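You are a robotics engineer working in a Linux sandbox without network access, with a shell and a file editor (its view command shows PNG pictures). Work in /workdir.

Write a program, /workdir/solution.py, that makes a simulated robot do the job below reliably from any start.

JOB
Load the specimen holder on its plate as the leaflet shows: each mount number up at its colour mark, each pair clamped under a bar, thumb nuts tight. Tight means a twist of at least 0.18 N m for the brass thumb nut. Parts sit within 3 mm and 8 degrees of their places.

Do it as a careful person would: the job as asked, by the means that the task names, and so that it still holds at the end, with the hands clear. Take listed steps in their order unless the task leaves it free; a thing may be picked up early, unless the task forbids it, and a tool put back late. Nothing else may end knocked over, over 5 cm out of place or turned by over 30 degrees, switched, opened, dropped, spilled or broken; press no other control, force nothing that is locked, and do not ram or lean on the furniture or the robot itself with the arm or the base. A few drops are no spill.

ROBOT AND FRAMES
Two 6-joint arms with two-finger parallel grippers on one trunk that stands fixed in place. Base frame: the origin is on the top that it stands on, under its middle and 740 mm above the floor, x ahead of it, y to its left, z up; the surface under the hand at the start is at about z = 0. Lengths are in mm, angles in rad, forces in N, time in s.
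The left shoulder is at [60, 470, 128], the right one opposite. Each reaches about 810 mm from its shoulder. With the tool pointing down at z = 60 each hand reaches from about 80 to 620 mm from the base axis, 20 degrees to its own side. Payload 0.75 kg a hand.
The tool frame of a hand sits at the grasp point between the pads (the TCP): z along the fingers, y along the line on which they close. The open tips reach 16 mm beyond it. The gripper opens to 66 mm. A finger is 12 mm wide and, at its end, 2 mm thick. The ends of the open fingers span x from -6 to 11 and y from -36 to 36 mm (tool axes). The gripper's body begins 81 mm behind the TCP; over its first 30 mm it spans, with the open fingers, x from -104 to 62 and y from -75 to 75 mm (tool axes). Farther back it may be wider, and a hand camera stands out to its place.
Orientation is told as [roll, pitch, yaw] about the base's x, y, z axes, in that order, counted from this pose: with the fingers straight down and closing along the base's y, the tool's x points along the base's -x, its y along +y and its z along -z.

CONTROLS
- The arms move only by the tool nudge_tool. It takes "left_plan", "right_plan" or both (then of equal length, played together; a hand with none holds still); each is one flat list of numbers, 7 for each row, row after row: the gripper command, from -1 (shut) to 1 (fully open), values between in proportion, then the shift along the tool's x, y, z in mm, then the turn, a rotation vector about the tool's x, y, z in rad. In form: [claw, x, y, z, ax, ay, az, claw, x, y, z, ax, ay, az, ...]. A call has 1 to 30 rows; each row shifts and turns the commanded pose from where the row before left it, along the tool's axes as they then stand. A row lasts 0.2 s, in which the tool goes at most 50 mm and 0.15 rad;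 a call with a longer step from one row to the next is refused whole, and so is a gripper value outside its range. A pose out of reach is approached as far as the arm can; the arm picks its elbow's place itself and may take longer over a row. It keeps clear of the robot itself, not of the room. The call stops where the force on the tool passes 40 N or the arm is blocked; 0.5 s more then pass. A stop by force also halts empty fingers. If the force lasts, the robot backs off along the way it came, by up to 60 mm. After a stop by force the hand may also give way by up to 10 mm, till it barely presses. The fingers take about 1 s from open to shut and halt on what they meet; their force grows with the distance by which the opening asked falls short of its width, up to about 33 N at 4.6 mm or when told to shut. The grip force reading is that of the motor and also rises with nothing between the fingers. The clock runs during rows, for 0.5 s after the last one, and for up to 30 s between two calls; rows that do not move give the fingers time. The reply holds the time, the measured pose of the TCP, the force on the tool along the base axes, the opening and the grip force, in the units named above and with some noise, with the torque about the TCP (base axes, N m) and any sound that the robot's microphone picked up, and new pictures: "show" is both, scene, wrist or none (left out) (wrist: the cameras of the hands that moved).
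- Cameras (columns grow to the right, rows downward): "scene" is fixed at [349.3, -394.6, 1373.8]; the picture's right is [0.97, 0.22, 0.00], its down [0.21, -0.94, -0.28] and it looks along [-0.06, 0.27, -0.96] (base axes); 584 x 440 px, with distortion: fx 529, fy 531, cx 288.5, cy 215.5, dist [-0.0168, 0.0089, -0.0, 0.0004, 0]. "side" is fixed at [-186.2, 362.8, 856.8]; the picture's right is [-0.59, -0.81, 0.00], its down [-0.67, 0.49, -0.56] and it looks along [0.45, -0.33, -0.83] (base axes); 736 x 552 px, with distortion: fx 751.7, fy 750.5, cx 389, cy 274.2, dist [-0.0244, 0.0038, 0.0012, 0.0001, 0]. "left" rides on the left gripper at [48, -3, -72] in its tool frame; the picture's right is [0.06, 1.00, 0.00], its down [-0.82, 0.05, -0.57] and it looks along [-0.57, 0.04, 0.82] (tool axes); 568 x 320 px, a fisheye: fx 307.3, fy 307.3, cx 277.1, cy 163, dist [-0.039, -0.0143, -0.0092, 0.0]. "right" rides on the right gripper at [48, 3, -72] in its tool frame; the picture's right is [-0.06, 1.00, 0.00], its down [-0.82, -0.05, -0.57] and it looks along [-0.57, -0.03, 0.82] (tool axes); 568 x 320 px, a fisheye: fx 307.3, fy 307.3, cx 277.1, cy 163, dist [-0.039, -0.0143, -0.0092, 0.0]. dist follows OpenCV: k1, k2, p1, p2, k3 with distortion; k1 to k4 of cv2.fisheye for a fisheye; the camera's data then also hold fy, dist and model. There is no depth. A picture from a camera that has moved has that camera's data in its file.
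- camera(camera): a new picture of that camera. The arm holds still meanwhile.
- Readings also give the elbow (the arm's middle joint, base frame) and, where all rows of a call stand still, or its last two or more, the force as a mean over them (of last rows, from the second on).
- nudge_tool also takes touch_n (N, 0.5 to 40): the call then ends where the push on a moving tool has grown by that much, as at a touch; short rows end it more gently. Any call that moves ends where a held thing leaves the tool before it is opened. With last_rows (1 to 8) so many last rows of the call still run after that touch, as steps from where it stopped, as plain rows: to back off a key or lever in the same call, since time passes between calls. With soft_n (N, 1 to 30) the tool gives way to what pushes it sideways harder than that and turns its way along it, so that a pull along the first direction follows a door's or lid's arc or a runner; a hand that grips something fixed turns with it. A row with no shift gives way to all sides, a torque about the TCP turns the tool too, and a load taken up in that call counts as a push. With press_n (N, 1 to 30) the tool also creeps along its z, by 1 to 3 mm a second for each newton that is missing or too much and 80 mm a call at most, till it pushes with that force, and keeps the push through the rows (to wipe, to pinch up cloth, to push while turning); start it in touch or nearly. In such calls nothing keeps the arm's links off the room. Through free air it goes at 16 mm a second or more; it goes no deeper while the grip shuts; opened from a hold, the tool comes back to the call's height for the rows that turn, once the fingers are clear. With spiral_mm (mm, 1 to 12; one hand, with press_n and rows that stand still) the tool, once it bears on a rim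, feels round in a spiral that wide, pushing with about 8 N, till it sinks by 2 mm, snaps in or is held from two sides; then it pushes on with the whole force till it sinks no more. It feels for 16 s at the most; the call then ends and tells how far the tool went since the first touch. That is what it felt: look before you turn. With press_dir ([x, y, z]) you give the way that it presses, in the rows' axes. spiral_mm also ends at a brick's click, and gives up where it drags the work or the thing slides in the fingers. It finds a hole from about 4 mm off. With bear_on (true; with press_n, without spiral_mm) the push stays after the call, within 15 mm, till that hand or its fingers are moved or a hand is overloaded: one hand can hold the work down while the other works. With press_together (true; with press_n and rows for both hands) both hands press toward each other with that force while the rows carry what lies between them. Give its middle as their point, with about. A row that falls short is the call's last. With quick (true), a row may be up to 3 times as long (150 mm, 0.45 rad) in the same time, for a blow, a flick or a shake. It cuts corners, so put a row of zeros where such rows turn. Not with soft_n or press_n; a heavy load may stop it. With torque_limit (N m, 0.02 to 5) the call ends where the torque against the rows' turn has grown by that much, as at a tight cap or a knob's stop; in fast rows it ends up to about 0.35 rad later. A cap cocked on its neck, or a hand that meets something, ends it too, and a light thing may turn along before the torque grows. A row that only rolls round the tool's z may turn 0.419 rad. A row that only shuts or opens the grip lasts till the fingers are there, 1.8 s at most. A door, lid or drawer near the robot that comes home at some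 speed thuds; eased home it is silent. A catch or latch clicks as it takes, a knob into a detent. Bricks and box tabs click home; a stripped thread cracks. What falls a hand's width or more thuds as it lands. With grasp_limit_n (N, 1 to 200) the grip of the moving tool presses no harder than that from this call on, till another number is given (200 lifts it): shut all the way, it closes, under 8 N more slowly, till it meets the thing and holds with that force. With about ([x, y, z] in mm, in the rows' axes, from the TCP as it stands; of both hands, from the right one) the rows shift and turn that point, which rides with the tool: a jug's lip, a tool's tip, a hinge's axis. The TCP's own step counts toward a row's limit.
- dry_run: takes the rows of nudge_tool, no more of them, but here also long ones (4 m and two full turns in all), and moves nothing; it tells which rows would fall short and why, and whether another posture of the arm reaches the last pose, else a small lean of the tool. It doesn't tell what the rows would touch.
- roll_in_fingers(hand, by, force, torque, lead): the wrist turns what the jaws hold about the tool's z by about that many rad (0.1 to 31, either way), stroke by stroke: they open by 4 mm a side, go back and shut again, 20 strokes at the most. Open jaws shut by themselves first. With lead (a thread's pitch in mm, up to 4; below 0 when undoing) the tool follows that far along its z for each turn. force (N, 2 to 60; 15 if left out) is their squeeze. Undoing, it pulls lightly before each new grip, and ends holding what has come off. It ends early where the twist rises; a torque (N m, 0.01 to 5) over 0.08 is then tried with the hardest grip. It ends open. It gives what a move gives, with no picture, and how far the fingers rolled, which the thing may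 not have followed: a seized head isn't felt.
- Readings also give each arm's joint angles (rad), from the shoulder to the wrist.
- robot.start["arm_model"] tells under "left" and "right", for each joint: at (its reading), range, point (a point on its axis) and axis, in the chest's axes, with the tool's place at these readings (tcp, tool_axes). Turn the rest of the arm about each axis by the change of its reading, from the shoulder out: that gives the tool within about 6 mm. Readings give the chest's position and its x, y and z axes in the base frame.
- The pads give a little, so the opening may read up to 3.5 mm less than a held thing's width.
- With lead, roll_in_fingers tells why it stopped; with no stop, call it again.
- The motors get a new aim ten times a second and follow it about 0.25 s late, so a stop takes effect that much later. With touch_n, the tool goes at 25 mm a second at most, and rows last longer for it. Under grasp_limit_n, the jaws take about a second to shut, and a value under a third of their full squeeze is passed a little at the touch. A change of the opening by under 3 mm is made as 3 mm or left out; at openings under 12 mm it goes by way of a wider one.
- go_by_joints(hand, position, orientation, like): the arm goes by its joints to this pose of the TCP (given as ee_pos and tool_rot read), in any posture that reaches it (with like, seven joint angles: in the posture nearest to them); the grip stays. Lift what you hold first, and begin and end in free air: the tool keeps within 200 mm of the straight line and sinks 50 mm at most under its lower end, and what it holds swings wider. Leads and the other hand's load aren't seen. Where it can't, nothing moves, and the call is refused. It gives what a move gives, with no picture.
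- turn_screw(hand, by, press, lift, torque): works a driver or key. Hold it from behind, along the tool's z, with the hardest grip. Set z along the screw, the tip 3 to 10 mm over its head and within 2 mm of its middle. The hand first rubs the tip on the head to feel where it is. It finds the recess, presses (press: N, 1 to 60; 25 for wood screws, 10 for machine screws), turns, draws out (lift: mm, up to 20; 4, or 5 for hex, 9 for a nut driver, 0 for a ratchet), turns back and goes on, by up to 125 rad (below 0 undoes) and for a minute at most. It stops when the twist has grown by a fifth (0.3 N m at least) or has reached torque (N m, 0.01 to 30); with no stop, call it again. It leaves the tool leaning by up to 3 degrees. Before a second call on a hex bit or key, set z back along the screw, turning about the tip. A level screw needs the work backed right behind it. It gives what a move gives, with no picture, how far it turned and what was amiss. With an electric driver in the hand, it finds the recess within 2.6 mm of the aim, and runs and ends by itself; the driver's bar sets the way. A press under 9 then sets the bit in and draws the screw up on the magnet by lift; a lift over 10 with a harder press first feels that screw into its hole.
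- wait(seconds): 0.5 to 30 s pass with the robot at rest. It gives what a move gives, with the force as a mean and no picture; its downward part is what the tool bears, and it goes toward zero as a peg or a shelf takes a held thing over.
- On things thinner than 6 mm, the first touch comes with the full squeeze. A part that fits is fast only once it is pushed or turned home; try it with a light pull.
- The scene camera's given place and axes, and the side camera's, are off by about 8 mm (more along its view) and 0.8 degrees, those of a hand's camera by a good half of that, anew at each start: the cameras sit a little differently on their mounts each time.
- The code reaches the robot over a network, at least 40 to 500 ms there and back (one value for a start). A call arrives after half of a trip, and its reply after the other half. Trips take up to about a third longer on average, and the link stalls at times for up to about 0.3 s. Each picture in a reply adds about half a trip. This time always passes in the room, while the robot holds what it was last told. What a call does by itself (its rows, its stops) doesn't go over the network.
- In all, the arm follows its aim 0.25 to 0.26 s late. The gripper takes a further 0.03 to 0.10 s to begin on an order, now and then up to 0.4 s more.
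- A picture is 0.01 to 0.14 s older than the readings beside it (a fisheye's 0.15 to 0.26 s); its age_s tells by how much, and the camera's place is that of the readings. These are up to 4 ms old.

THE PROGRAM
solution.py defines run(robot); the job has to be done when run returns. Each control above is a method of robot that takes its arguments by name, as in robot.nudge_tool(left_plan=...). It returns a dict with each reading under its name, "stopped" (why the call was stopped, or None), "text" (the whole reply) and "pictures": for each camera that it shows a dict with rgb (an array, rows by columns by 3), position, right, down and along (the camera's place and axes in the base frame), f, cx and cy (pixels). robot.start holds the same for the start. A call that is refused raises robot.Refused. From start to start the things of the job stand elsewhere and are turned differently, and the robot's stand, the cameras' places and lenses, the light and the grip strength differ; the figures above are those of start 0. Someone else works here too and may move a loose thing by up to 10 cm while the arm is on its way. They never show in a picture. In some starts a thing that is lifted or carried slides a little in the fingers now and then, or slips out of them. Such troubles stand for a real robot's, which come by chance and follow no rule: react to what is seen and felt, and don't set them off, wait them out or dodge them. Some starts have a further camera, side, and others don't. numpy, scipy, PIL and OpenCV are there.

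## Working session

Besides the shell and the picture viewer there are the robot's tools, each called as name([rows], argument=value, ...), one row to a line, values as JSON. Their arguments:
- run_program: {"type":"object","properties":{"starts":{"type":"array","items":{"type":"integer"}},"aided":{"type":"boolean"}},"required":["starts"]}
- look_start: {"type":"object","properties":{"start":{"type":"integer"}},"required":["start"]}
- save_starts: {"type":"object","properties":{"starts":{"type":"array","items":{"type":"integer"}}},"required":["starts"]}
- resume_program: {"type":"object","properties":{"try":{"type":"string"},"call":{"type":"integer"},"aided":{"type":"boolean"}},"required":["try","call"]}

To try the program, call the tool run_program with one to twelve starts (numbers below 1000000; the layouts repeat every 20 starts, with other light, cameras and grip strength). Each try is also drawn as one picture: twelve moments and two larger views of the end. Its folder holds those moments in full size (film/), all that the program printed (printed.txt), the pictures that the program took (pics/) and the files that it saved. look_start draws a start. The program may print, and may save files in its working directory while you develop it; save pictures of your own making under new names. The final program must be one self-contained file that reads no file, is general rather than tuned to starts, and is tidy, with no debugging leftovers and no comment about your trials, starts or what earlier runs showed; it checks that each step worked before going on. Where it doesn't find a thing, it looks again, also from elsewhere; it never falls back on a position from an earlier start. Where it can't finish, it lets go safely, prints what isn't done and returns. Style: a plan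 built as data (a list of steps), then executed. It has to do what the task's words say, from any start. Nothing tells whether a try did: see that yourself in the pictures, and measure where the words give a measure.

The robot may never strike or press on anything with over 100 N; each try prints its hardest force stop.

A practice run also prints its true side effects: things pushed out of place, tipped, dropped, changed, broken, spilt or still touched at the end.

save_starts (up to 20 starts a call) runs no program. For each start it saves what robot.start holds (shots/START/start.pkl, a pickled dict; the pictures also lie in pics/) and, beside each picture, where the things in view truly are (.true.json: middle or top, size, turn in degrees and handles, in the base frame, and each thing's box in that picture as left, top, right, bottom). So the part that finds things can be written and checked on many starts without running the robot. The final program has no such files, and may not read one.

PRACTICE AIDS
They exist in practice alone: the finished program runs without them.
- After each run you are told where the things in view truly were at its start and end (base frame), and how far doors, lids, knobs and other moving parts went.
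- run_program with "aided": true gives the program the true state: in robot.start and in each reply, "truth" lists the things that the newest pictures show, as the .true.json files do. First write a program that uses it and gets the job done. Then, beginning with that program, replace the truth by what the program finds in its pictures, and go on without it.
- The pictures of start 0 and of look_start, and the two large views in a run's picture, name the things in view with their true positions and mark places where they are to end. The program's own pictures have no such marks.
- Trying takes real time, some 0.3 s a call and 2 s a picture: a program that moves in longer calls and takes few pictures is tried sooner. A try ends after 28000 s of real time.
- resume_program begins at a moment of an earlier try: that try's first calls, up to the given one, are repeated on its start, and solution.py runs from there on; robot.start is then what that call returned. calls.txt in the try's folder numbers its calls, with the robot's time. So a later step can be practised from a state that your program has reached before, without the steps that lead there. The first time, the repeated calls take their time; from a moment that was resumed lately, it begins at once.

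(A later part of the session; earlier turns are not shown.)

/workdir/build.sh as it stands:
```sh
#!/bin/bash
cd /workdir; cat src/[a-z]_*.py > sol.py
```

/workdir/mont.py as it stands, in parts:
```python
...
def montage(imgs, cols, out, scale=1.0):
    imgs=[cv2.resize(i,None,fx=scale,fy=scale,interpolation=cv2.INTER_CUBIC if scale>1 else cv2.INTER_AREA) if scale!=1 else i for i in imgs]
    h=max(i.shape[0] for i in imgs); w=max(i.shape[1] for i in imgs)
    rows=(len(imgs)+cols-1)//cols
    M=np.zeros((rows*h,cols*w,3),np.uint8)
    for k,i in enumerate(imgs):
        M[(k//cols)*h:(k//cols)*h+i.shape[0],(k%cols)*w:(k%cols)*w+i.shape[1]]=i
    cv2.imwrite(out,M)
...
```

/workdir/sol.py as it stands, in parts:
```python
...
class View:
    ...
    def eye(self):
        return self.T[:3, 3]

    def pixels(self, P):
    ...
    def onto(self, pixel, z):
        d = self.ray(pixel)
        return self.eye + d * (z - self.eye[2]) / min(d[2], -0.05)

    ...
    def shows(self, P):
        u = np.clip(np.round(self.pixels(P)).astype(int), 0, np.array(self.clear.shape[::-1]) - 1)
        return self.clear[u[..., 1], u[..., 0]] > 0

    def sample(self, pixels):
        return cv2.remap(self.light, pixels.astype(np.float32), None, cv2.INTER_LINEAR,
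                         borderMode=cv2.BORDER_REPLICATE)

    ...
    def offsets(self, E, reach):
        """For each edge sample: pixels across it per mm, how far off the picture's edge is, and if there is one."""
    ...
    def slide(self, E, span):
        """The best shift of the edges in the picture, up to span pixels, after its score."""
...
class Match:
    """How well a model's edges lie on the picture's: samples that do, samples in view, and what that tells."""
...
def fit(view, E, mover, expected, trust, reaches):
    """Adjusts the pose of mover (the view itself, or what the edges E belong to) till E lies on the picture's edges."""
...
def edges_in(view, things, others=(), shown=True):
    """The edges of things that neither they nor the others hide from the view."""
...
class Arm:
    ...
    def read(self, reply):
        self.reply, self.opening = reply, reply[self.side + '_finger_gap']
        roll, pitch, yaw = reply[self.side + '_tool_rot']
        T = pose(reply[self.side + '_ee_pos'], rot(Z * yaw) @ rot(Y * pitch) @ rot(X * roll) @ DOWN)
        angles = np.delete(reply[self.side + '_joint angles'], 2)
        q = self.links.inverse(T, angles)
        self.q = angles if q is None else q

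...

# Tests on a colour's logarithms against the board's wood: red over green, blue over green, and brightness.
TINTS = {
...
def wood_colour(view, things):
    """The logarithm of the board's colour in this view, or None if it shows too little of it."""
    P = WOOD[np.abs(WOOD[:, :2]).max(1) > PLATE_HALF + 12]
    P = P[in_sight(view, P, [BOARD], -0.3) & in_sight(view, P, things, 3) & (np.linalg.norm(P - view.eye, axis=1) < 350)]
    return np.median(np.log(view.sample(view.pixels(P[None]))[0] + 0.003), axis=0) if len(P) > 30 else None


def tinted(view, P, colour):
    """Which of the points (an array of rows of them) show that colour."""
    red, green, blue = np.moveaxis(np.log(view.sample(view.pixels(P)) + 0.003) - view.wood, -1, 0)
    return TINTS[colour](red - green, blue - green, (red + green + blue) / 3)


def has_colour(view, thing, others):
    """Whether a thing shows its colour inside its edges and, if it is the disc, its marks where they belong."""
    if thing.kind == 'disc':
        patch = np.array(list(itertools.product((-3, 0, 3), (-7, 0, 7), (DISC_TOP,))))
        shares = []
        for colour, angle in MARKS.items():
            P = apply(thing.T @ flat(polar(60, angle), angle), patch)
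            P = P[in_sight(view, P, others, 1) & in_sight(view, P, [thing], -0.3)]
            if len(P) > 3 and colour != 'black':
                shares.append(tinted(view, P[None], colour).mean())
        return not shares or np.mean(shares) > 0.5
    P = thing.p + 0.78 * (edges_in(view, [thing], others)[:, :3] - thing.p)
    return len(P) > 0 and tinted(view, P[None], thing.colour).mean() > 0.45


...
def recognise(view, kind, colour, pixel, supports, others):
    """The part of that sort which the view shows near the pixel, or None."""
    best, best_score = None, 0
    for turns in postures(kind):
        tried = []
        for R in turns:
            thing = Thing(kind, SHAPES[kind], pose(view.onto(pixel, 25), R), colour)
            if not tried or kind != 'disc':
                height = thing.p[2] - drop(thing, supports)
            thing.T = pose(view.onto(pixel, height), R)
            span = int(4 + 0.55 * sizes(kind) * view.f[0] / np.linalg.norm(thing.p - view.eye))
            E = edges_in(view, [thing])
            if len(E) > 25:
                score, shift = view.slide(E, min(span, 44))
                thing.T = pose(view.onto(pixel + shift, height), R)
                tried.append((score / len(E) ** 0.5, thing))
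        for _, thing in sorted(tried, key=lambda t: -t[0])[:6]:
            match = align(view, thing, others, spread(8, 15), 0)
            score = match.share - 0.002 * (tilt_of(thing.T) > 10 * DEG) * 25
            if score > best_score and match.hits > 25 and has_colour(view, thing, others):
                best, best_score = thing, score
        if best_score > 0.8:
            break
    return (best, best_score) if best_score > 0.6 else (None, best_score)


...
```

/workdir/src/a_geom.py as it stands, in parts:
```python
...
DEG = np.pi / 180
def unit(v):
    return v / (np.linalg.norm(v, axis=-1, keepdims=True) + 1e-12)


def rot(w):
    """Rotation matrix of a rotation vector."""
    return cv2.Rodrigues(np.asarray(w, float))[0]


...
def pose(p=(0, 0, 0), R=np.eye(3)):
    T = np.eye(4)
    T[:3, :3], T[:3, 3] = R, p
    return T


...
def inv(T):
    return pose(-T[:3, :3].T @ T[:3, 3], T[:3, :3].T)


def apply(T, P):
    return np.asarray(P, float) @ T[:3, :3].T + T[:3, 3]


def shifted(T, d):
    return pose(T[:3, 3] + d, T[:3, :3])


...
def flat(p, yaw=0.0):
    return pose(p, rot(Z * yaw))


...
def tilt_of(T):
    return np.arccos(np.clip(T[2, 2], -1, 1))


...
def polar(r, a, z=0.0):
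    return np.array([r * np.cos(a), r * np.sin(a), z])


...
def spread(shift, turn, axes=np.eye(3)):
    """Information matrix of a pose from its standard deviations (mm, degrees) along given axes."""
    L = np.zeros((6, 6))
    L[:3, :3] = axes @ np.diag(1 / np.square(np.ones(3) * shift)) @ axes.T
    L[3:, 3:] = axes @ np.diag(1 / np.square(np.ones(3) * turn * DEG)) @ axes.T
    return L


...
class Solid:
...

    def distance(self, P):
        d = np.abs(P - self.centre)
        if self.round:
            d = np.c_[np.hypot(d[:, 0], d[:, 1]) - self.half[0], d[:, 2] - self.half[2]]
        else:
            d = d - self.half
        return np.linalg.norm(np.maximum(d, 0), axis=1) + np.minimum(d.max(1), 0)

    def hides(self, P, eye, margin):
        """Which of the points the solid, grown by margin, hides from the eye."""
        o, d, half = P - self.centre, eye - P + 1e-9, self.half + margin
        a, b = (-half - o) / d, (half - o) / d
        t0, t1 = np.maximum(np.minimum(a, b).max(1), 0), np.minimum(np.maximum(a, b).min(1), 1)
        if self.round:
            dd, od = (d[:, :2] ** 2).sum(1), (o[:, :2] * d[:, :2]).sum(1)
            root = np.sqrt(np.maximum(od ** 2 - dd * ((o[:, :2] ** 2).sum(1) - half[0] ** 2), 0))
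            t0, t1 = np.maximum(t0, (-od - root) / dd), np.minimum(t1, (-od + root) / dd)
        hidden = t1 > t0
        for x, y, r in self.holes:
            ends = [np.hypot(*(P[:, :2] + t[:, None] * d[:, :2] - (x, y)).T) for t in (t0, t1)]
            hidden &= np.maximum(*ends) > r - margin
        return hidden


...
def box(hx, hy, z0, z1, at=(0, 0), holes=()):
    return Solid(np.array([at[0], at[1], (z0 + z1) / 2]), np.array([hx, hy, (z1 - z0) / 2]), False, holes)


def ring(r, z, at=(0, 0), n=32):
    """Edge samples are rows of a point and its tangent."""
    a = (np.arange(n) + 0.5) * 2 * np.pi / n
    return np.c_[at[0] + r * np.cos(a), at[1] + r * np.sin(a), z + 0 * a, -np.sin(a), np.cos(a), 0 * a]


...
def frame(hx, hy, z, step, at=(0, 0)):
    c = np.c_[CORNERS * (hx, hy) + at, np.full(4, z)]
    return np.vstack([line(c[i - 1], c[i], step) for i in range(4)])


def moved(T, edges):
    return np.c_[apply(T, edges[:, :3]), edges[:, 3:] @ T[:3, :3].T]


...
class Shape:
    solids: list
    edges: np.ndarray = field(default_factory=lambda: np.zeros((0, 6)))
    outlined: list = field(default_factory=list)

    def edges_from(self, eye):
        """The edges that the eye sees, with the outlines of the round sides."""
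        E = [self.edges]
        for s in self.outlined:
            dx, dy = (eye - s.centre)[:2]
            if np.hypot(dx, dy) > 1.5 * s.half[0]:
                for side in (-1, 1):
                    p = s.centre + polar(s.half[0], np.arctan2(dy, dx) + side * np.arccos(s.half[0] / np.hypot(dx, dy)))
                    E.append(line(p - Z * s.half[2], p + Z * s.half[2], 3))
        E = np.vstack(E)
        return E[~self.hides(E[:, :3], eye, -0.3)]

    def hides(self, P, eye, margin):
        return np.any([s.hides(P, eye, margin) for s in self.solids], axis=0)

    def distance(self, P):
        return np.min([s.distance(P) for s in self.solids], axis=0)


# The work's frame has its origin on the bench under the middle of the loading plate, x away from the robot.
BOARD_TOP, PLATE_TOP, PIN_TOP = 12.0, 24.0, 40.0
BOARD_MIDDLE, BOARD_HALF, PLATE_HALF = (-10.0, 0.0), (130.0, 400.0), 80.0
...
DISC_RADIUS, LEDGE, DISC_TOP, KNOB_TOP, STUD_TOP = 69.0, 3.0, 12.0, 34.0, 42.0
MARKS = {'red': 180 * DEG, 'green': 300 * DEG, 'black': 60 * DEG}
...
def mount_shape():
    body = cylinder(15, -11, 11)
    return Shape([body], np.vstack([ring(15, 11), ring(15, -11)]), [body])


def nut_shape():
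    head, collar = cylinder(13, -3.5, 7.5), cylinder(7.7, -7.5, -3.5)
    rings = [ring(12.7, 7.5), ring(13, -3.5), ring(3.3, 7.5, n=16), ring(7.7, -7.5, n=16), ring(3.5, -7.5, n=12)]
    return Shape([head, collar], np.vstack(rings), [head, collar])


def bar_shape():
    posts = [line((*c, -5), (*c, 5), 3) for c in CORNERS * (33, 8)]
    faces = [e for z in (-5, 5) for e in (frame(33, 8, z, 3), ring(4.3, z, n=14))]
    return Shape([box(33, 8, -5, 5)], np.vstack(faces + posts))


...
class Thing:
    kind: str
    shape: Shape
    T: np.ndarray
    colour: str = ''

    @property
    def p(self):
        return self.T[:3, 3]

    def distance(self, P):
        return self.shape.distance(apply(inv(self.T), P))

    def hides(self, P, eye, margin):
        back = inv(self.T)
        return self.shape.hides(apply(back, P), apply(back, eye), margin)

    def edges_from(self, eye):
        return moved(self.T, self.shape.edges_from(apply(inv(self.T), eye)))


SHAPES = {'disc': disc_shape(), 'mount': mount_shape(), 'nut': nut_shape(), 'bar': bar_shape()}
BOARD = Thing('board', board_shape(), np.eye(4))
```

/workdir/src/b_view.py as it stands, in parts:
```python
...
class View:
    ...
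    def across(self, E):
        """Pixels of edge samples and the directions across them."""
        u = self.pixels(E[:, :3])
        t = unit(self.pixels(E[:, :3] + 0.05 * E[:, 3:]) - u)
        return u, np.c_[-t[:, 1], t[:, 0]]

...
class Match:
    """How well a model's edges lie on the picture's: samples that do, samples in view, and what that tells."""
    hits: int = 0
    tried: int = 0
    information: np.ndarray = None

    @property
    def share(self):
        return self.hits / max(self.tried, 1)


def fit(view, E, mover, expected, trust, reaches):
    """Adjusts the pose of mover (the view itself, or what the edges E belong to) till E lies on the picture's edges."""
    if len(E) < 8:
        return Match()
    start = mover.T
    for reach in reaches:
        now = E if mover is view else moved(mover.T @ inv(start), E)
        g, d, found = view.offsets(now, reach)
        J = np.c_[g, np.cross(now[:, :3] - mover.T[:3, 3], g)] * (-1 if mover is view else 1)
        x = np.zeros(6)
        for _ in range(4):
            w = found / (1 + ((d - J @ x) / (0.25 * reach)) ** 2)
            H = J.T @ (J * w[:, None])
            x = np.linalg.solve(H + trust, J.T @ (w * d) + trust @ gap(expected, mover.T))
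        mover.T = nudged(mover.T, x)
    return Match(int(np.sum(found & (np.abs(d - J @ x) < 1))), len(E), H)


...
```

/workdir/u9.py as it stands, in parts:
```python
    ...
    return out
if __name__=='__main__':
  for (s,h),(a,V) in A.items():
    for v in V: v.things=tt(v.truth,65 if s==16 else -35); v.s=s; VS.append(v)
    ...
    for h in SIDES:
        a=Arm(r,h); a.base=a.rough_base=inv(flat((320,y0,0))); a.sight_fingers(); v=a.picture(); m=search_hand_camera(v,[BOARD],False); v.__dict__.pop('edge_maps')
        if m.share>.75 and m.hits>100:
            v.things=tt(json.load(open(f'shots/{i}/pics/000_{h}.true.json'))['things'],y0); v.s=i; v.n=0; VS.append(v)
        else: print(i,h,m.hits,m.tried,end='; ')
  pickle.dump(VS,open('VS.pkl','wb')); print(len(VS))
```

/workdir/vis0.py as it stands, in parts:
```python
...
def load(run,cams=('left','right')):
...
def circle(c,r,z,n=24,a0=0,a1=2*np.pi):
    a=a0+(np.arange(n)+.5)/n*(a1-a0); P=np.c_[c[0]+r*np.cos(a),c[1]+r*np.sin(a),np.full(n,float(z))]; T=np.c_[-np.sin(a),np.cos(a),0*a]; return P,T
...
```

```bash
cd /workdir && python - <<'E'
import re
s=open('src/a_geom.py').read()
s=s.replace('''    def hides(self, P, eye, margin):
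        """Which of the points the solid, grown''','''    def points(self):
        """A grid of points that fills it."""
        P = np.array(list(itertools.product(*(np.linspace(-h, h, int(h / 3.5) + 2) for h in self.half))))
        if self.round:
            P[:, :2] *= np.minimum(1, self.half[0] / (np.hypot(P[:, :1], P[:, 1:2]) + 1e-9))
        return P + self.centre

    def hides(self, P, eye, margin):
        """Which of the points the solid, grown''')
s=s.replace('''    outlined: list = field(default_factory=list)

''','''    outlined: list = field(default_factory=list)

    @cached_property
    def points(self):
        return np.vstack([s.points() for s in self.solids])

    @cached_property
    def radius(self):
        return max(np.linalg.norm(s.centre) + np.hypot(s.half[0], s.half[2] if s.round else np.hypot(*s.half[1:]))
                   for s in self.solids)

''')
s=s.replace("BOARD_TOP, PLATE_TOP, PIN_TOP = 12.0, 24.0, 40.0","BOARD_TOP, RACK_TOP, PLATE_TOP, PIN_TOP = 12.0, 20.0, 24.0, 40.0")
s=s.replace('''    def distance(self, P):
        return self.shape.distance(apply(inv(self.T), P))
''','''    @property
    def points(self):
        return apply(self.T, self.shape.points)

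    def at(self, T):
        return Thing(self.kind, self.shape, T, self.colour)

    def distance(self, P):
        return self.shape.distance(apply(inv(self.T), P))

    def top_under(self, P):
        """The height of an upright thing's top under or over each point; 0 beside it."""
        Q, top = apply(inv(self.T), P), np.zeros(len(P))
        for s in self.shape.solids:
            Q[:, 2] = s.centre[2]
            top = np.maximum(top, (s.distance(Q) <= 0) * (self.p[2] + s.centre[2] + s.half[2]))
        return top
''')
open('src/a_geom.py','w').write(s)
E
cat > src/d_parts.py <<'E'


# ---------------------------------------------------------------- finding the parts

# Tests on a colour's logarithms against the board's wood: red over green, blue over green, and brightness.
TINTS = {
    'red': lambda r, b, l: (r > 0.5) & (b > -0.7),
    'green': lambda r, b, l: (r < -0.35) & (b < np.minimum(0.4, -0.3 - r)),
    'black': lambda r, b, l: (abs(r + 0.25) < 0.2) & (b > 0.2) & (b < 0.9) & (l < 0.1) | (l < -2.1) & (abs(r) < 0.45),
    'brass': lambda r, b, l: (b < -0.7) & (r > -0.2) & (r < 0.75) & (l > -2.6) | (l > 0.5) & (b < 0.45),
    'steel': lambda r, b, l: (abs(r + 0.3) < 0.25) & (b > 0.25) & (b < 0.9) & (l > -1.2),
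}
STOCK = {('disc', 'steel'): 1, ('bar', 'black'): 3, ('mount', 'red'): 2, ('mount', 'green'): 2,
         ('mount', 'black'): 2, ('nut', 'brass'): 3}
WOOD = np.array([(x, y, BOARD_TOP) for x in range(-112, 116, 8) for y in range(-392, 393, 8)])
LEAFLET = Thing('leaflet', Shape([box(40, 213, -20, 330, (40, 0))]), pose((127, 0, 0), rot(Y * 36 * DEG)))


def in_sight(view, P, things, margin):
    shown = view.shows(P)
    for thing in things:
        shown[shown] = ~thing.hides(P[shown], view.eye, margin)
    return shown


def wood_colour(view, things):
    """The logarithm of the board's colour in this view, or None if it shows too little of it."""
    P = WOOD[(np.abs(WOOD[:, :2]).max(1) > PLATE_HALF + 12) & (np.linalg.norm(WOOD - view.eye, axis=1) < 350)]
    P = P[in_sight(view, P, [BOARD], -0.3) & in_sight(view, P, things, 3)]
    return np.median(np.log(view.sample(view.pixels(P[None]))[0] + 0.003), axis=0) if len(P) > 30 else None


def tinted(view, P, colour):
    """Which of the points (an array of rows of them) show that colour."""
    red, green, blue = np.moveaxis(np.log(view.sample(view.pixels(P)) + 0.003) - view.wood, -1, 0)
    return TINTS[colour](red - green, blue - green, (red + green + blue) / 3)


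def has_colour(view, thing, others):
    """Whether a thing shows its colour inside its edges and, if it is the disc, its marks where they belong."""
    if thing.kind == 'disc':
        patch = np.array(list(itertools.product((-3, 0, 3), (-7, 0, 7), (DISC_TOP,))))
        shares = []
        for colour in ('red', 'green'):
            P = apply(thing.T @ flat(polar(60, MARKS[colour]), MARKS[colour]), patch)
            P = P[in_sight(view, P, others, 1) & in_sight(view, P, [thing], -0.3)]
            if len(P) > 3:
                shares.append(tinted(view, P[None], colour).mean())
        return bool(shares) and np.mean(shares) > 0.5
    P = thing.p + 0.78 * (edges_in(view, [thing], others)[:, :3] - thing.p)
    return len(P) > 0 and tinted(view, P[None], thing.colour).mean() > 0.45


def exposure(view, thing, others):
    """The share of a thing's outline that the view shows."""
    return len(edges_in(view, [thing], others)) / len(thing.edges_from(view.eye))


def align(view, thing, others, trust, expected=None):
    """Moves a thing to where the view shows it and tells how well it fits there."""
    expected = thing.T if expected is None else expected
    fit(view, edges_in(view, [thing], others), thing, expected, trust, (5, 4, 3))
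    return fit(view, edges_in(view, [thing], others), thing, expected, trust, (3, 2, 2))


def slid(view, thing, pixels):
    """The thing's pose after a move at its own height by which its picture moves so far."""
    return shifted(thing.T, view.onto(view.pixels(thing.p) + pixels, thing.p[2]) - thing.p)


def float_height(thing, supports):
    """How far a thing is above what would carry it."""
    P = thing.points
    return np.min(P[:, 2] - np.max([s.top_under(P) for s in supports], axis=0))


def level(T):
    """The pose turned the short way till its z is plumb."""
    up = Z * np.sign(T[2, 2])
    return pose(T[:3, 3], rot(unit(np.cross(T[:3, 2], up)) * np.arccos(min(1, abs(T[2, 2])))) @ T[:3, :3])


def seat(view, thing, supports, others):
    """Fits a loose thing to the view, lying flat if it nearly does, and tells how well it fits as a thing at rest."""
    match = align(view, thing, others, spread(6, 10))
    if abs(thing.T[2, 2]) < np.cos(9 * DEG):
        return match if match.hits and abs(float_height(thing, supports)) < 8 else Match()
    thing.T = level(thing.T)
    heights = [float_height(thing, supports)]
    if thing.kind in ('disc', 'bar'):
        heights.append(thing.points[:, 2].min() - RACK_TOP)
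    height = min(heights, key=abs)
    thing.T = shifted(thing.T, view.onto(view.pixels(thing.p), thing.p[2] - height) - thing.p)
    return align(view, thing, others, spread(np.array([6, 6, 0.25]), np.array([0.05, 0.05, 10])))


def postures(kind):
    """The ways in which a part may lie, roughly: the usual ones, then the others."""
    def turned(step, tilts, axis=Y, period=360):
        return [rot(Z * a * DEG) @ rot(axis * t * DEG) for t in tilts for a in range(0, period, step)]
    return {'disc': [turned(6, [0])],
            'bar': [turned(10, [0], period=180), turned(10, [90], X, 180) + turned(15, [22])],
            'mount': [[np.eye(3)], turned(30, [30, 60, 90])],
            'nut': [[np.eye(3)], turned(30, [30, 60, 90, 120, 150]) + [rot(Y * np.pi)]]}[kind]


def recognise(view, kind, colour, pixel, supports, others):
    """The part of that sort which the view shows near the pixel, or None."""
    best, best_score = None, 0.72
    for rank, turns in enumerate(postures(kind)):
        tried = []
        for R in turns:
            thing = Thing(kind, SHAPES[kind], pose(view.onto(pixel, 25), R), colour)
            height = RACK_TOP if kind == 'disc' else 25 - float_height(thing, supports)
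            thing.T = pose(view.onto(pixel, height), R)
            span = int(4 + 0.55 * thing.shape.radius * view.f[0] / np.linalg.norm(thing.p - view.eye))
            E = edges_in(view, [thing])
            if len(E) > 25:
                score, shift = view.slide(E, min(span, 44))
                tried.append((score / len(E) ** 0.5, thing.at(slid(view, thing, shift))))
        for _, thing in sorted(tried, key=lambda t: -t[0])[:5]:
            score = seat(view, thing, supports, others).share - 0.03 * rank
            if (score > best_score and exposure(view, thing, others) > 0.7 and has_colour(view, thing, others)
                    and min(other.distance(thing.points).min() for other in [LEAFLET, *others]) > -3):
                best, best_score = thing, score
                best.score = score  #dev
        if best_score > 0.85:
            break
    return best


def blobs(view, kind, colour, hiding):
    """Pixels at the middles of patches of that colour and about the size of that part, on the board and round it."""
    size = {'disc': 100, 'bar': 22}.get(kind, 26)
    x, y = np.meshgrid(np.arange(-260, 230, 2.0), np.arange(-250, 251, 2.0) + np.clip(view.eye[1], -280, 280))
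    P = np.dstack([x, y, np.full_like(x, 22)])
    near = np.hypot(x - view.eye[0], y - view.eye[1]) < 1.2 * (view.eye[2] - 22)
    near[near] = view.shows(P[near])
    near &= tinted(view, P, colour)
    near[near] = in_sight(view, P[near], hiding, 2)
    density = cv2.GaussianBlur(near.astype(np.float32), (0, 0), size / 7)
    peaks = (density > 0.4) & (density >= cv2.dilate(density, np.ones((int(size / 2) | 1,) * 2)))
    spots = []
    for p in P[peaks][np.argsort(-density[peaks])]:
        if all(np.linalg.norm(p - other) > size / 2 for other in spots):
            spots.append(p)
    return [view.pixels(p) for p in spots[:8]]
E
sed -i '/^LEAFLET = /d' src/e_station.py && ./build.sh && python u9.py && cat > u12.py <<'E'
from u9 import *
import sys
def crop(v,p,txt,th=None,r=32):
    d=np.linalg.norm(p-v.eye); u=v.pixels(p); s=100/(r*307/d)
    im=cv2.warpAffine(v.rgb[...,::-1],np.array([[s,0,100-s*u[0]],[0,s,100-s*u[1]]]),(200,200),flags=cv2.INTER_CUBIC); cv2.putText(im,txt,(2,12),0,.4,(0,255,255))
    if th is not None:
        for w in (v.pixels(edges_in(v,[th])[:,:3])-u)*s+100: cv2.circle(im,(int(w[0]),int(w[1])),1,(255,255,0),-1)
    return im
if __name__=='__main__':
  VS=pickle.load(open('VS.pkl','rb')); bad=[]; st={}; t0=time.time()
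  for v in VS[:156:int(sys.argv[1])]:
    v.wood=wood_colour(v,v.things)
    if v.wood is None: continue
    found=[t for t in v.things if t.kind=='disc' and exposure(v,t,[])<.8]; pre=list(found)
    for t in pre: t.got=1
    for kind,col in STOCK:
        if kind=='disc' and pre: continue
        for u in blobs(v,kind,col,[LEAFLET]+found):
            if any(f.hides(v.onto(u,0)[None],v.eye,0)[0] for f in found): continue
            th=recognise(v,kind,col,u,[BOARD],found)
            if th: found.append(th)
    for th in found:
        if th in pre: continue
        c=[t for t in v.things if t.kind==th.kind and t.colour in('',th.colour) and np.linalg.norm(t.p-th.p)<15]
        if not c: bad.append(crop(v,th.p,f'FP {th.kind} {th.colour} {th.score:.2f} {v.s}/{v.n}',th)); continue
        t=c[0]; t.got=1; e=np.r_[th.p-t.p,tilt_of(th.T)/DEG-t.tilt,th.score]; st.setdefault(th.kind+('T' if t.tilt else ''),[]).append(e)
        if np.linalg.norm(e[:3])>5 or abs(e[3])>12: bad.append(crop(v,th.p,f'{e[:4].round()} {th.score:.2f}',th,th.shape.radius*1.5))
    for t in v.things:
        if not hasattr(t,'got') and exposure(v,t,[])>.85 and np.hypot(*(t.p-v.eye)[:2])<1.1*(v.eye[2]-26): bad.append(crop(v,t.p,f'MISS {t.kind} {v.s}/{v.n}',None,t.shape.radius*1.5))
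    v.__dict__.pop('edge_maps',None)
  for k,e in st.items(): print(k,len(e),np.median(e,0),np.std(e,0))
  print(len(bad),time.time()-t0)
  if bad: montage(bad[:32],8,'v/m.png')
E
sed -i 's/^A=pickle.load.*$//; s/^  for (s,h),(a,V) in A.items():/  for (s,h),(a,V) in pickle.load(open("A.pkl","rb")).items():/' u9.py; python u7.py; python u9.py; python u12.py 2
```

```text
1 right 88 198; 4 left 137 201; 4 right 72 102; 6 left 93 156; 8 left 107 167; 9 left 99 209; 12 left 120 178; 13 right 56 171; 14 right 57 141; 16 right 64 130; 186
1 right 88 198; 4 left 137 201; 4 right 72 102; 6 left 93 156; 8 left 107 167; 9 left 99 209; 12 left 120 178; 13 right 56 171; 14 right 57 141; 16 right 64 130; 186
mount 68 [-0.05  0.1  -0.04  0.    0.95] [0.64 0.62 0.24 3.02 0.05]
disc 7 [-0.39  0.3   0.45  0.02  0.88] [0.17 0.18 0.08 0.   0.05]
bar 42 [-0.15  0.13 -0.01  0.    0.84] [1.92 3.95 4.38 6.13 0.07]
nut 26 [-0.14 -0.04  0.01  0.    0.89] [ 0.72  1.54  1.97 29.46  0.05]
mountT 7 [ 0.98 -0.14 -0.97  0.25  0.92] [0.49 0.83 1.11 0.53 0.05]
nutT 4 [-1.02 -0.64  2.09 -1.06  0.79] [2.08 1.61 2.58 2.33 0.04]
48 59.44346475601196
```

View /workdir/v/m.png

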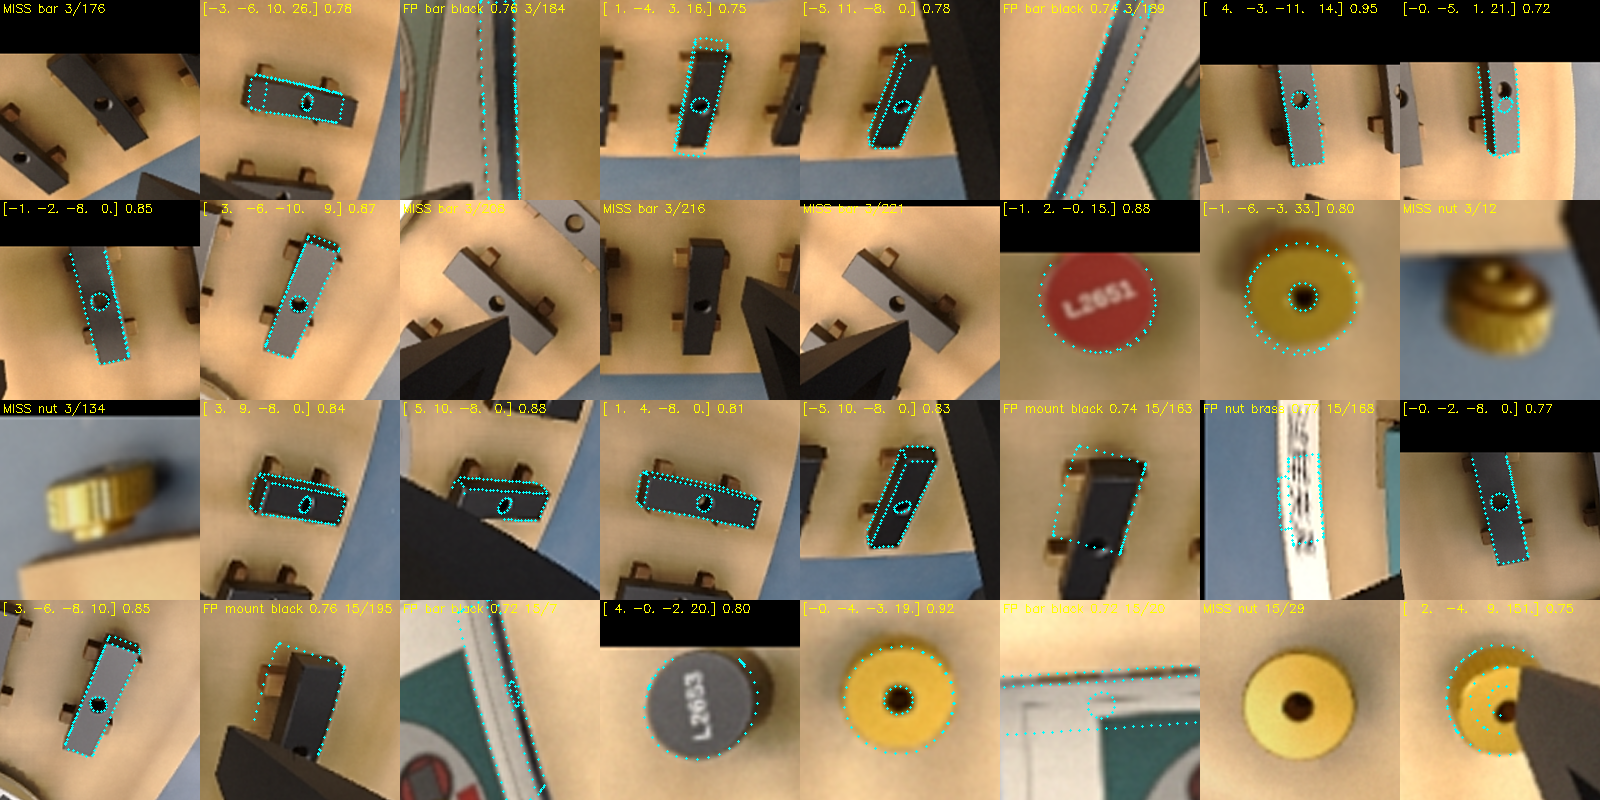

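```bash
cd /workdir && cat > u13.py <<'E'
from u9 import *
VS=pickle.load(open('VS.pkl','rb'))[:156]
tight=spread(np.array([6,6,.1]),np.array([.05,.05,10]))
def groups(kind):
    if kind=='mount': return {'top':(ring(15,11),),'bot':(ring(15,-11),)}
res={}
for v in VS:
    for t in v.things:
        if t.tilt or exposure(v,t,[])<.9 or np.linalg.norm(t.p-v.eye)>220: continue
        oth=[o for o in v.things if o is not t]
        m=align(v,t,oth,tight)
        if m.share<.7: continue
        E=edges_in(v,[t],oth); g,d,f=v.offsets(E,3); L=moved(inv(t.T),E); gl=g@t.T[:3,:3]
        eye=apply(inv(t.T),v.eye)
        for e,gg,dd,ff in zip(L,gl,d,f):
            p,tan=e[:3],e[3:]; r=np.hypot(*p[:2])
            if abs(tan[2])>.9: key='side%.0f'%r; n=unit(p*[1,1,0])
            else:
                n=np.cross(tan,Z)
                if t.kind=='bar': key=('hole' if r<6 else 'end' if abs(n[0])>.9 else 'long')+'%.0f'%p[2]
                elif t.kind=='disc': key='r%.0f z%.0f'%(r,p[2]) if r>69 or r<12.5 else 'x'
                else: key='r%.0f z%.0f'%(r,p[2])
                key+=' near' if n@(eye-p)>0 else ' far'
            if abs(gg@n)>.7: res.setdefault((t.kind,key),[]).append(dd/(gg@n) if ff else np.nan)
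for k in sorted(res):
    a=np.array(res[k]); b=a[~np.isnan(a)]
    if len(a)>30: print(k,len(a),'found %.2f'%(len(b)/len(a)),np.percentile(b,[25,50,75]))
E
python u13.py
```

```text
('bar', 'end-5 near') 104 found 0.99 [-0.2  -0.08 -0.02]
('bar', 'end5 far') 298 found 1.00 [-0.03  0.1   0.24]
('bar', 'end5 near') 104 found 0.95 [-0.59  0.17  0.52]
('bar', 'hole5 far') 295 found 1.00 [0.05 0.25 0.4 ]
('bar', 'hole5 near') 278 found 0.99 [-0.05  0.25  0.41]
('bar', 'long-5 near') 879 found 0.83 [-0.32 -0.03  0.15]
('bar', 'long5 far') 880 found 1.00 [-0.44 -0.24 -0.06]
('bar', 'long5 near') 876 found 1.00 [-0.54 -0.38 -0.1 ]
('bar', 'side34') 229 found 0.99 [0.04 0.16 0.31]
('mount', 'r15 z-11 far') 55 found 1.00 [-0.15  0.02  0.12]
('mount', 'r15 z-11 near') 380 found 0.99 [-0.21 -0.09  0.  ]
('mount', 'r15 z11 far') 463 found 1.00 [-0.67 -0.37 -0.1 ]
('mount', 'r15 z11 near') 386 found 1.00 [-0.35 -0.08  0.34]
('mount', 'side15') 378 found 1.00 [-0.2  -0.05  0.06]
('nut', 'r13 z-3 near') 92 found 1.00 [-0.19  0.09  0.33]
('nut', 'r13 z-4 far') 37 found 1.00 [-0.79 -0.01  0.5 ]
('nut', 'r13 z-4 near') 235 found 1.00 [-0.19  0.04  0.33]
('nut', 'r13 z7 far') 86 found 1.00 [-0.33 -0.06  0.24]
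('nut', 'r13 z7 near') 76 found 1.00 [-0.3  -0.11  0.22]
('nut', 'r13 z8 far') 322 found 1.00 [-0.29 -0.02  0.22]
('nut', 'r13 z8 near') 252 found 1.00 [-0.32 -0.11  0.1 ]
('nut', 'r3 z7 far') 47 found 1.00 [0.04 0.22 0.34]
('nut', 'r3 z7 near') 35 found 1.00 [0.12 0.34 0.61]
('nut', 'r3 z8 far') 142 found 1.00 [0.05 0.19 0.39]
('nut', 'r3 z8 near') 144 found 1.00 [0.17 0.33 0.51]
('nut', 'side13') 184 found 1.00 [-0.9  -0.42  0.21]
```

```bash
cd /workdir && python - <<'E'
s=open('src/a_geom.py').read()
s=s.replace("np.vstack([ring(15, 11), ring(15, -11)])","np.vstack([ring(14.75, 11), ring(14.9, -11)])")
s=s.replace("ring(12.7, 7.5), ring(13, -3.5), ring(3.3, 7.5, n=16)","ring(12.65, 7.5), ring(13, -3.5), ring(3.55, 7.5, n=16)")
s=s.replace("(frame(33, 8, z, 3), ring(4.3, z, n=14))","(frame(33, 7.8, z, 3), ring(4.55, z, n=14))")
open('src/a_geom.py','w').write(s)
s=open('src/b_view.py').read()
s=s.replace('''    """How well a model's edges lie on the picture's: samples that do, samples in view, and what that tells."""
    hits: int = 0
    tried: int = 0
    information: np.ndarray = None

    @property
    def share(self):
        return self.hits / max(self.tried, 1)
''','''    """How well a model's edges lie on the picture's."""
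    hits: int = 0
    share: float = 0.0  # of the samples in view
    quality: float = 0.0  # the same, but near misses count in part and the worst direction counts extra
    information: np.ndarray = None
''')
s=s.replace('''    return Match(int(np.sum(found & (np.abs(d - J @ x) < 1))), len(E), H)''','''    hits, close = found & (np.abs(d - J @ x) < 1), found / (1 + (d - J @ x) ** 4)
    facing = (view.across(now)[1] @ np.array([polar(1, a)[:2] for a in np.arange(8) * np.pi / 8]).T) ** 8
    worst = np.min((close @ facing + 1) / (facing.sum(0) + 2))
    return Match(int(hits.sum()), hits.mean(), 0.7 * close.mean() + 0.3 * worst, H)''')
open('src/b_view.py','w').write(s)
s=open('src/d_parts.py').read()
a=s.index('def float_height'); b=s.index('def postures')
s=s[:a]+'''def top_under(P, supports):
    return np.max([s.top_under(P) for s in supports], axis=0)


def float_height(thing, supports):
    """How far a thing is above what would carry it."""
    P = thing.points
    return np.min(P[:, 2] - top_under(P, supports))


def lies_flat(thing):
    return abs(thing.T[2, 2]) > np.cos(9 * DEG)


def levelled(T):
    """The pose turned the short way till its z is plumb."""
    up = Z * np.sign(T[2, 2])
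    return pose(T[:3, 3], rot(unit(np.cross(T[:3, 2], up)) * np.arccos(min(1, abs(T[2, 2])))) @ T[:3, :3])


RESTING = spread(np.array([6, 6, 0.25]), np.array([0.05, 0.05, 10]))


def rested(view, thing, supports, others):
    """How well a loose thing fits the view when it rests on something, and the thing so fitted."""
    thing = thing.at(thing.T)
    if not lies_flat(thing):
        quality = align(view, thing, others, spread(np.array([6, 6, 3]), 10)).quality
        if not lies_flat(thing):
            return quality * (abs(float_height(thing, supports)) < 8), thing
    thing.T = levelled(thing.T)
    foot, fits = thing.p[2] - thing.points[:, 2].min(), [(0.0, thing)]
    for level in (0, BOARD_TOP, RACK_TOP, PLATE_TOP, PLATE_TOP + DISC_TOP):
        p = view.onto(view.pixels(thing.p), level + foot)
        on_rack = level == RACK_TOP and thing.kind in ('disc', 'bar')
        if on_rack or abs(top_under(p[None], supports)[0] - level) < 2:
            there = thing.at(pose(p, thing.T[:3, :3]))
            fits.append((align(view, there, others, RESTING).quality, there))
    return max(fits, key=lambda f: f[0])


'''+s[b:]
s=s.replace('''        for _, thing in sorted(tried, key=lambda t: -t[0])[:5]:
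            score = seat(view, thing, supports, others).share - 0.03 * rank
''','''        for _, thing in sorted(tried, key=lambda t: -t[0])[:3 + 5 * rank]:
            quality, thing = rested(view, thing, supports, others)
            score = quality - 0.07 * (not lies_flat(thing))
''').replace("None, 0.72","None, 0.6").replace("best_score > 0.85","best_score > 0.78")
open('src/d_parts.py','w').write(s)
E
sed -i 's/m.hits,m.tried/m.hits/' u9.py; sed -i "s/np.median(e,0),np.std(e,0))/np.median(e,0),np.std(e,0),np.percentile(np.array(e)[:,4],[0,10,25]))/" u12.py; ./build.sh; python u12.py 2
```

```text
mount 68 [-0.07  0.1  -0.02  0.    0.91] [0.36 0.51 0.49 1.75 0.03] [0.78 0.86 0.89]
disc 7 [-0.39  0.3   0.45  0.02  0.84] [0.17 0.18 0.08 0.01 0.05] [0.79 0.79 0.8 ]
bar 46 [-0.26  0.22  0.    0.    0.79] [ 0.71  1.26  1.89 15.75  0.08] [0.63 0.68 0.71]
nut 26 [-0.19 -0.01  0.01  0.    0.81] [0.45 0.4  0.39 3.35 0.04] [0.73 0.76 0.79]
nutT 6 [-1.26 -0.91  2.48 -2.98  0.68] [ 2.45  2.77  3.4  16.23  0.04] [0.63 0.65 0.67]
mountT 7 [-0.53 -0.07  0.71  0.2   0.82] [0.6  0.36 0.88 0.57 0.05] [0.72 0.76 0.8 ]
23 69.79180955886841
```

View /workdir/v/m.png

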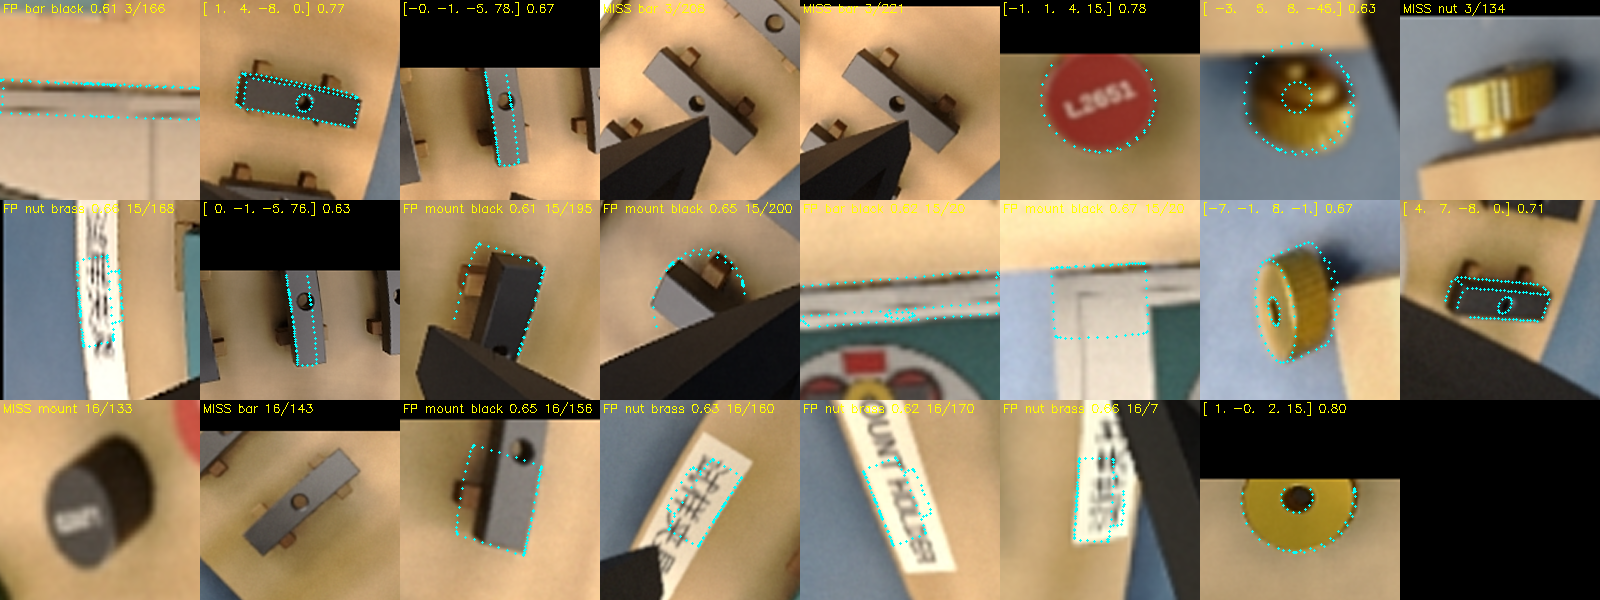

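```bash
cd /workdir && python - <<'E'
s=open('src/d_parts.py').read()
s=s.replace("| (l > 0.5) & (b < 0.45)","| (l > 0.2) & (b < -0.2)")
open('src/d_parts.py','w').write(s)
E
./build.sh; cat > u14.py <<'E'
from u12 import *
VS=pickle.load(open('VS.pkl','rb'))[:156]
for v in VS:
    if (v.s,v.n) not in [(3,208),(3,221),(16,143),(16,133),(3,134),(3,12)]: continue
    v.wood=wood_colour(v,v.things)
    for t in v.things:
        if exposure(v,t,[])<.8 or t.kind=='disc': continue
        if v.n in(134,12) and not t.tilt: continue
        col=t.colour or {'bar':'black','nut':'brass'}[t.kind]; t.colour=col
        if v.n==133 and col!='black': continue
        B=blobs(v,t.kind,col,[LEAFLET]); d=[np.linalg.norm(b-v.pixels(t.p)) for b in B]
        P = t.p + 0.78 * (edges_in(v, [t])[:, :3] - t.p); r,g,b=np.median(np.log(v.sample(v.pixels(P[None]))[0]+.003)-v.wood,0)
        q,th=rested(v,t,[BOARD],[])
        r2=recognise(v,t.kind,col,B[np.argmin(d)],[BOARD],[]) if B else None
        print(v.s,v.n,t.kind,t.p,'blob px',np.round(sorted(d)[:2]),'col %.2f %.2f %.2f'%(r-g,b-g,(r+g+b)/3),has_colour(v,t,[]),'q %.2f'%q,r2 and (r2.p,r2.score))
E
python u14.py
```

```text
3 208 bar [  0. 335.  25.] blob px [314. 315.] col -0.32 0.47 -1.30 True q 0.90 None
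3 221 bar [-55. 335.  25.] blob px [290. 296.] col -0.32 0.51 -1.14 True q 0.85 None
3 12 nut [  89. -413.   13.] blob px [ 4. 85.] col 0.34 -1.20 -2.06 True q 0.60 (array([  85.61, -407.99,   20.71]), np.float64(0.6261859739931259))
3 134 nut [  89. -413.   13.] blob px [129. 265.] col -0.36 0.35 -0.86 False q 0.42 (array([  16.13, -357.96,   19.5 ]), np.float64(0.7906083516972535))
16 133 bar [-55. 335.  25.] blob px [12. 45.] col -0.13 0.49 -2.47 True q 0.71 (array([-55.72, 334.13,  25.01]), np.float64(0.7099985226893395))
16 133 bar [  0. 335.  25.] blob px [12. 44.] col -0.18 0.52 -2.43 True q 0.73 (array([  3.74, 342.42,  17.02]), np.float64(0.7137737162950846))
16 133 mount [ -50. -200.   23.] blob px [225. 284.] col -0.18 0.43 -1.80 True q 0.90 None
16 143 bar [-55. 335.  25.] blob px [186. 195.] col -0.20 0.55 -1.02 True q 0.80 None
```

```bash
cd /workdir && python - <<'E'
s=open('src/d_parts.py').read()
s=s.replace('''    density = cv2.GaussianBlur(near.astype(np.float32), (0, 0), size / 7)
    peaks = (density > 0.4) &''','''    density, around = (cv2.GaussianBlur(near.astype(np.float32), (0, 0), size / k) for k in (7, 3))
    density -= 0.6 * around
    peaks = (density > 0.25) &''')
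s=s.replace("spots[:8]","spots[:10]")
a=s.index('def rested'); b=s.index('def postures')
s=s[:a]+'''def rested(view, thing, supports, others):
    """How well a loose thing fits the view when it rests on something, and the thing so fitted."""
    thing = thing.at(thing.T)
    if not lies_flat(thing):
        align(view, thing, others, spread(np.array([6, 6, 3]), 10))
    is_flat = lies_flat(thing)
    thing.T = levelled(thing.T) if is_flat else thing.T
    foot, pixel, fits = thing.p[2] - thing.points[:, 2].min(), view.pixels(thing.p), [(0.0, thing)]
    for level in LEVELS:
        there = thing.at(pose(view.onto(pixel, level + foot), thing.T[:3, :3]))
        if is_flat:
            on_rack = level == RACK_TOP and thing.kind in ('disc', 'bar')
            if on_rack or abs(top_under(there.p[None], supports)[0] - level) < 2:
                fits.append((align(view, there, others, FLAT).quality, there))
        elif -3 < float_height(there, supports) < (1 if level == 0 else 6):
            fits.append((align(view, there, others, TILTED).quality, there))
    return max(fits, key=lambda f: f[0])


'''+s[b:]
s=s.replace("RESTING = spread(np.array([6, 6, 0.25]), np.array([0.05, 0.05, 10]))","""LEVELS = 0, BOARD_TOP, RACK_TOP, PLATE_TOP, PLATE_TOP + DISC_TOP
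FLAT, TILTED = spread(np.array([6, 6, 0.25]), np.array([0.05, 0.05, 10])), spread(np.array([6, 6, 0.7]), 10)""")
s=s.replace("None, 0.6\n","None, 0.67 if colour == 'black' else 0.55\n")
open('src/d_parts.py','w').write(s)
E
./build.sh; python u12.py 1
```

```text
mount 159 [-0.06  0.04 -0.02  0.    0.91] [0.6  1.15 0.82 4.65 0.04] [0.66 0.85 0.88]
disc 16 [-0.27  0.15  0.45  0.02  0.85] [0.16 0.36 0.15 0.01 0.06] [0.73 0.78 0.8 ]
bar 96 [-0.16  0.22  0.02  0.    0.81] [0.6  0.82 1.02 2.25 0.08] [0.68 0.71 0.76]
nut 43 [-0.14 -0.06  0.01  0.    0.82] [0.71 0.43 0.69 6.26 0.05] [0.68 0.76 0.79]
nutT 14 [ 0.18 -0.71  0.26 -2.45  0.72] [0.74 1.33 0.23 8.4  0.07] [0.58 0.63 0.67]
mountT 16 [-0.24  0.04  0.37  0.4   0.82] [ 1.67  0.97  0.61 13.1   0.09] [0.55 0.66 0.76]
40 231.6576817035675
```

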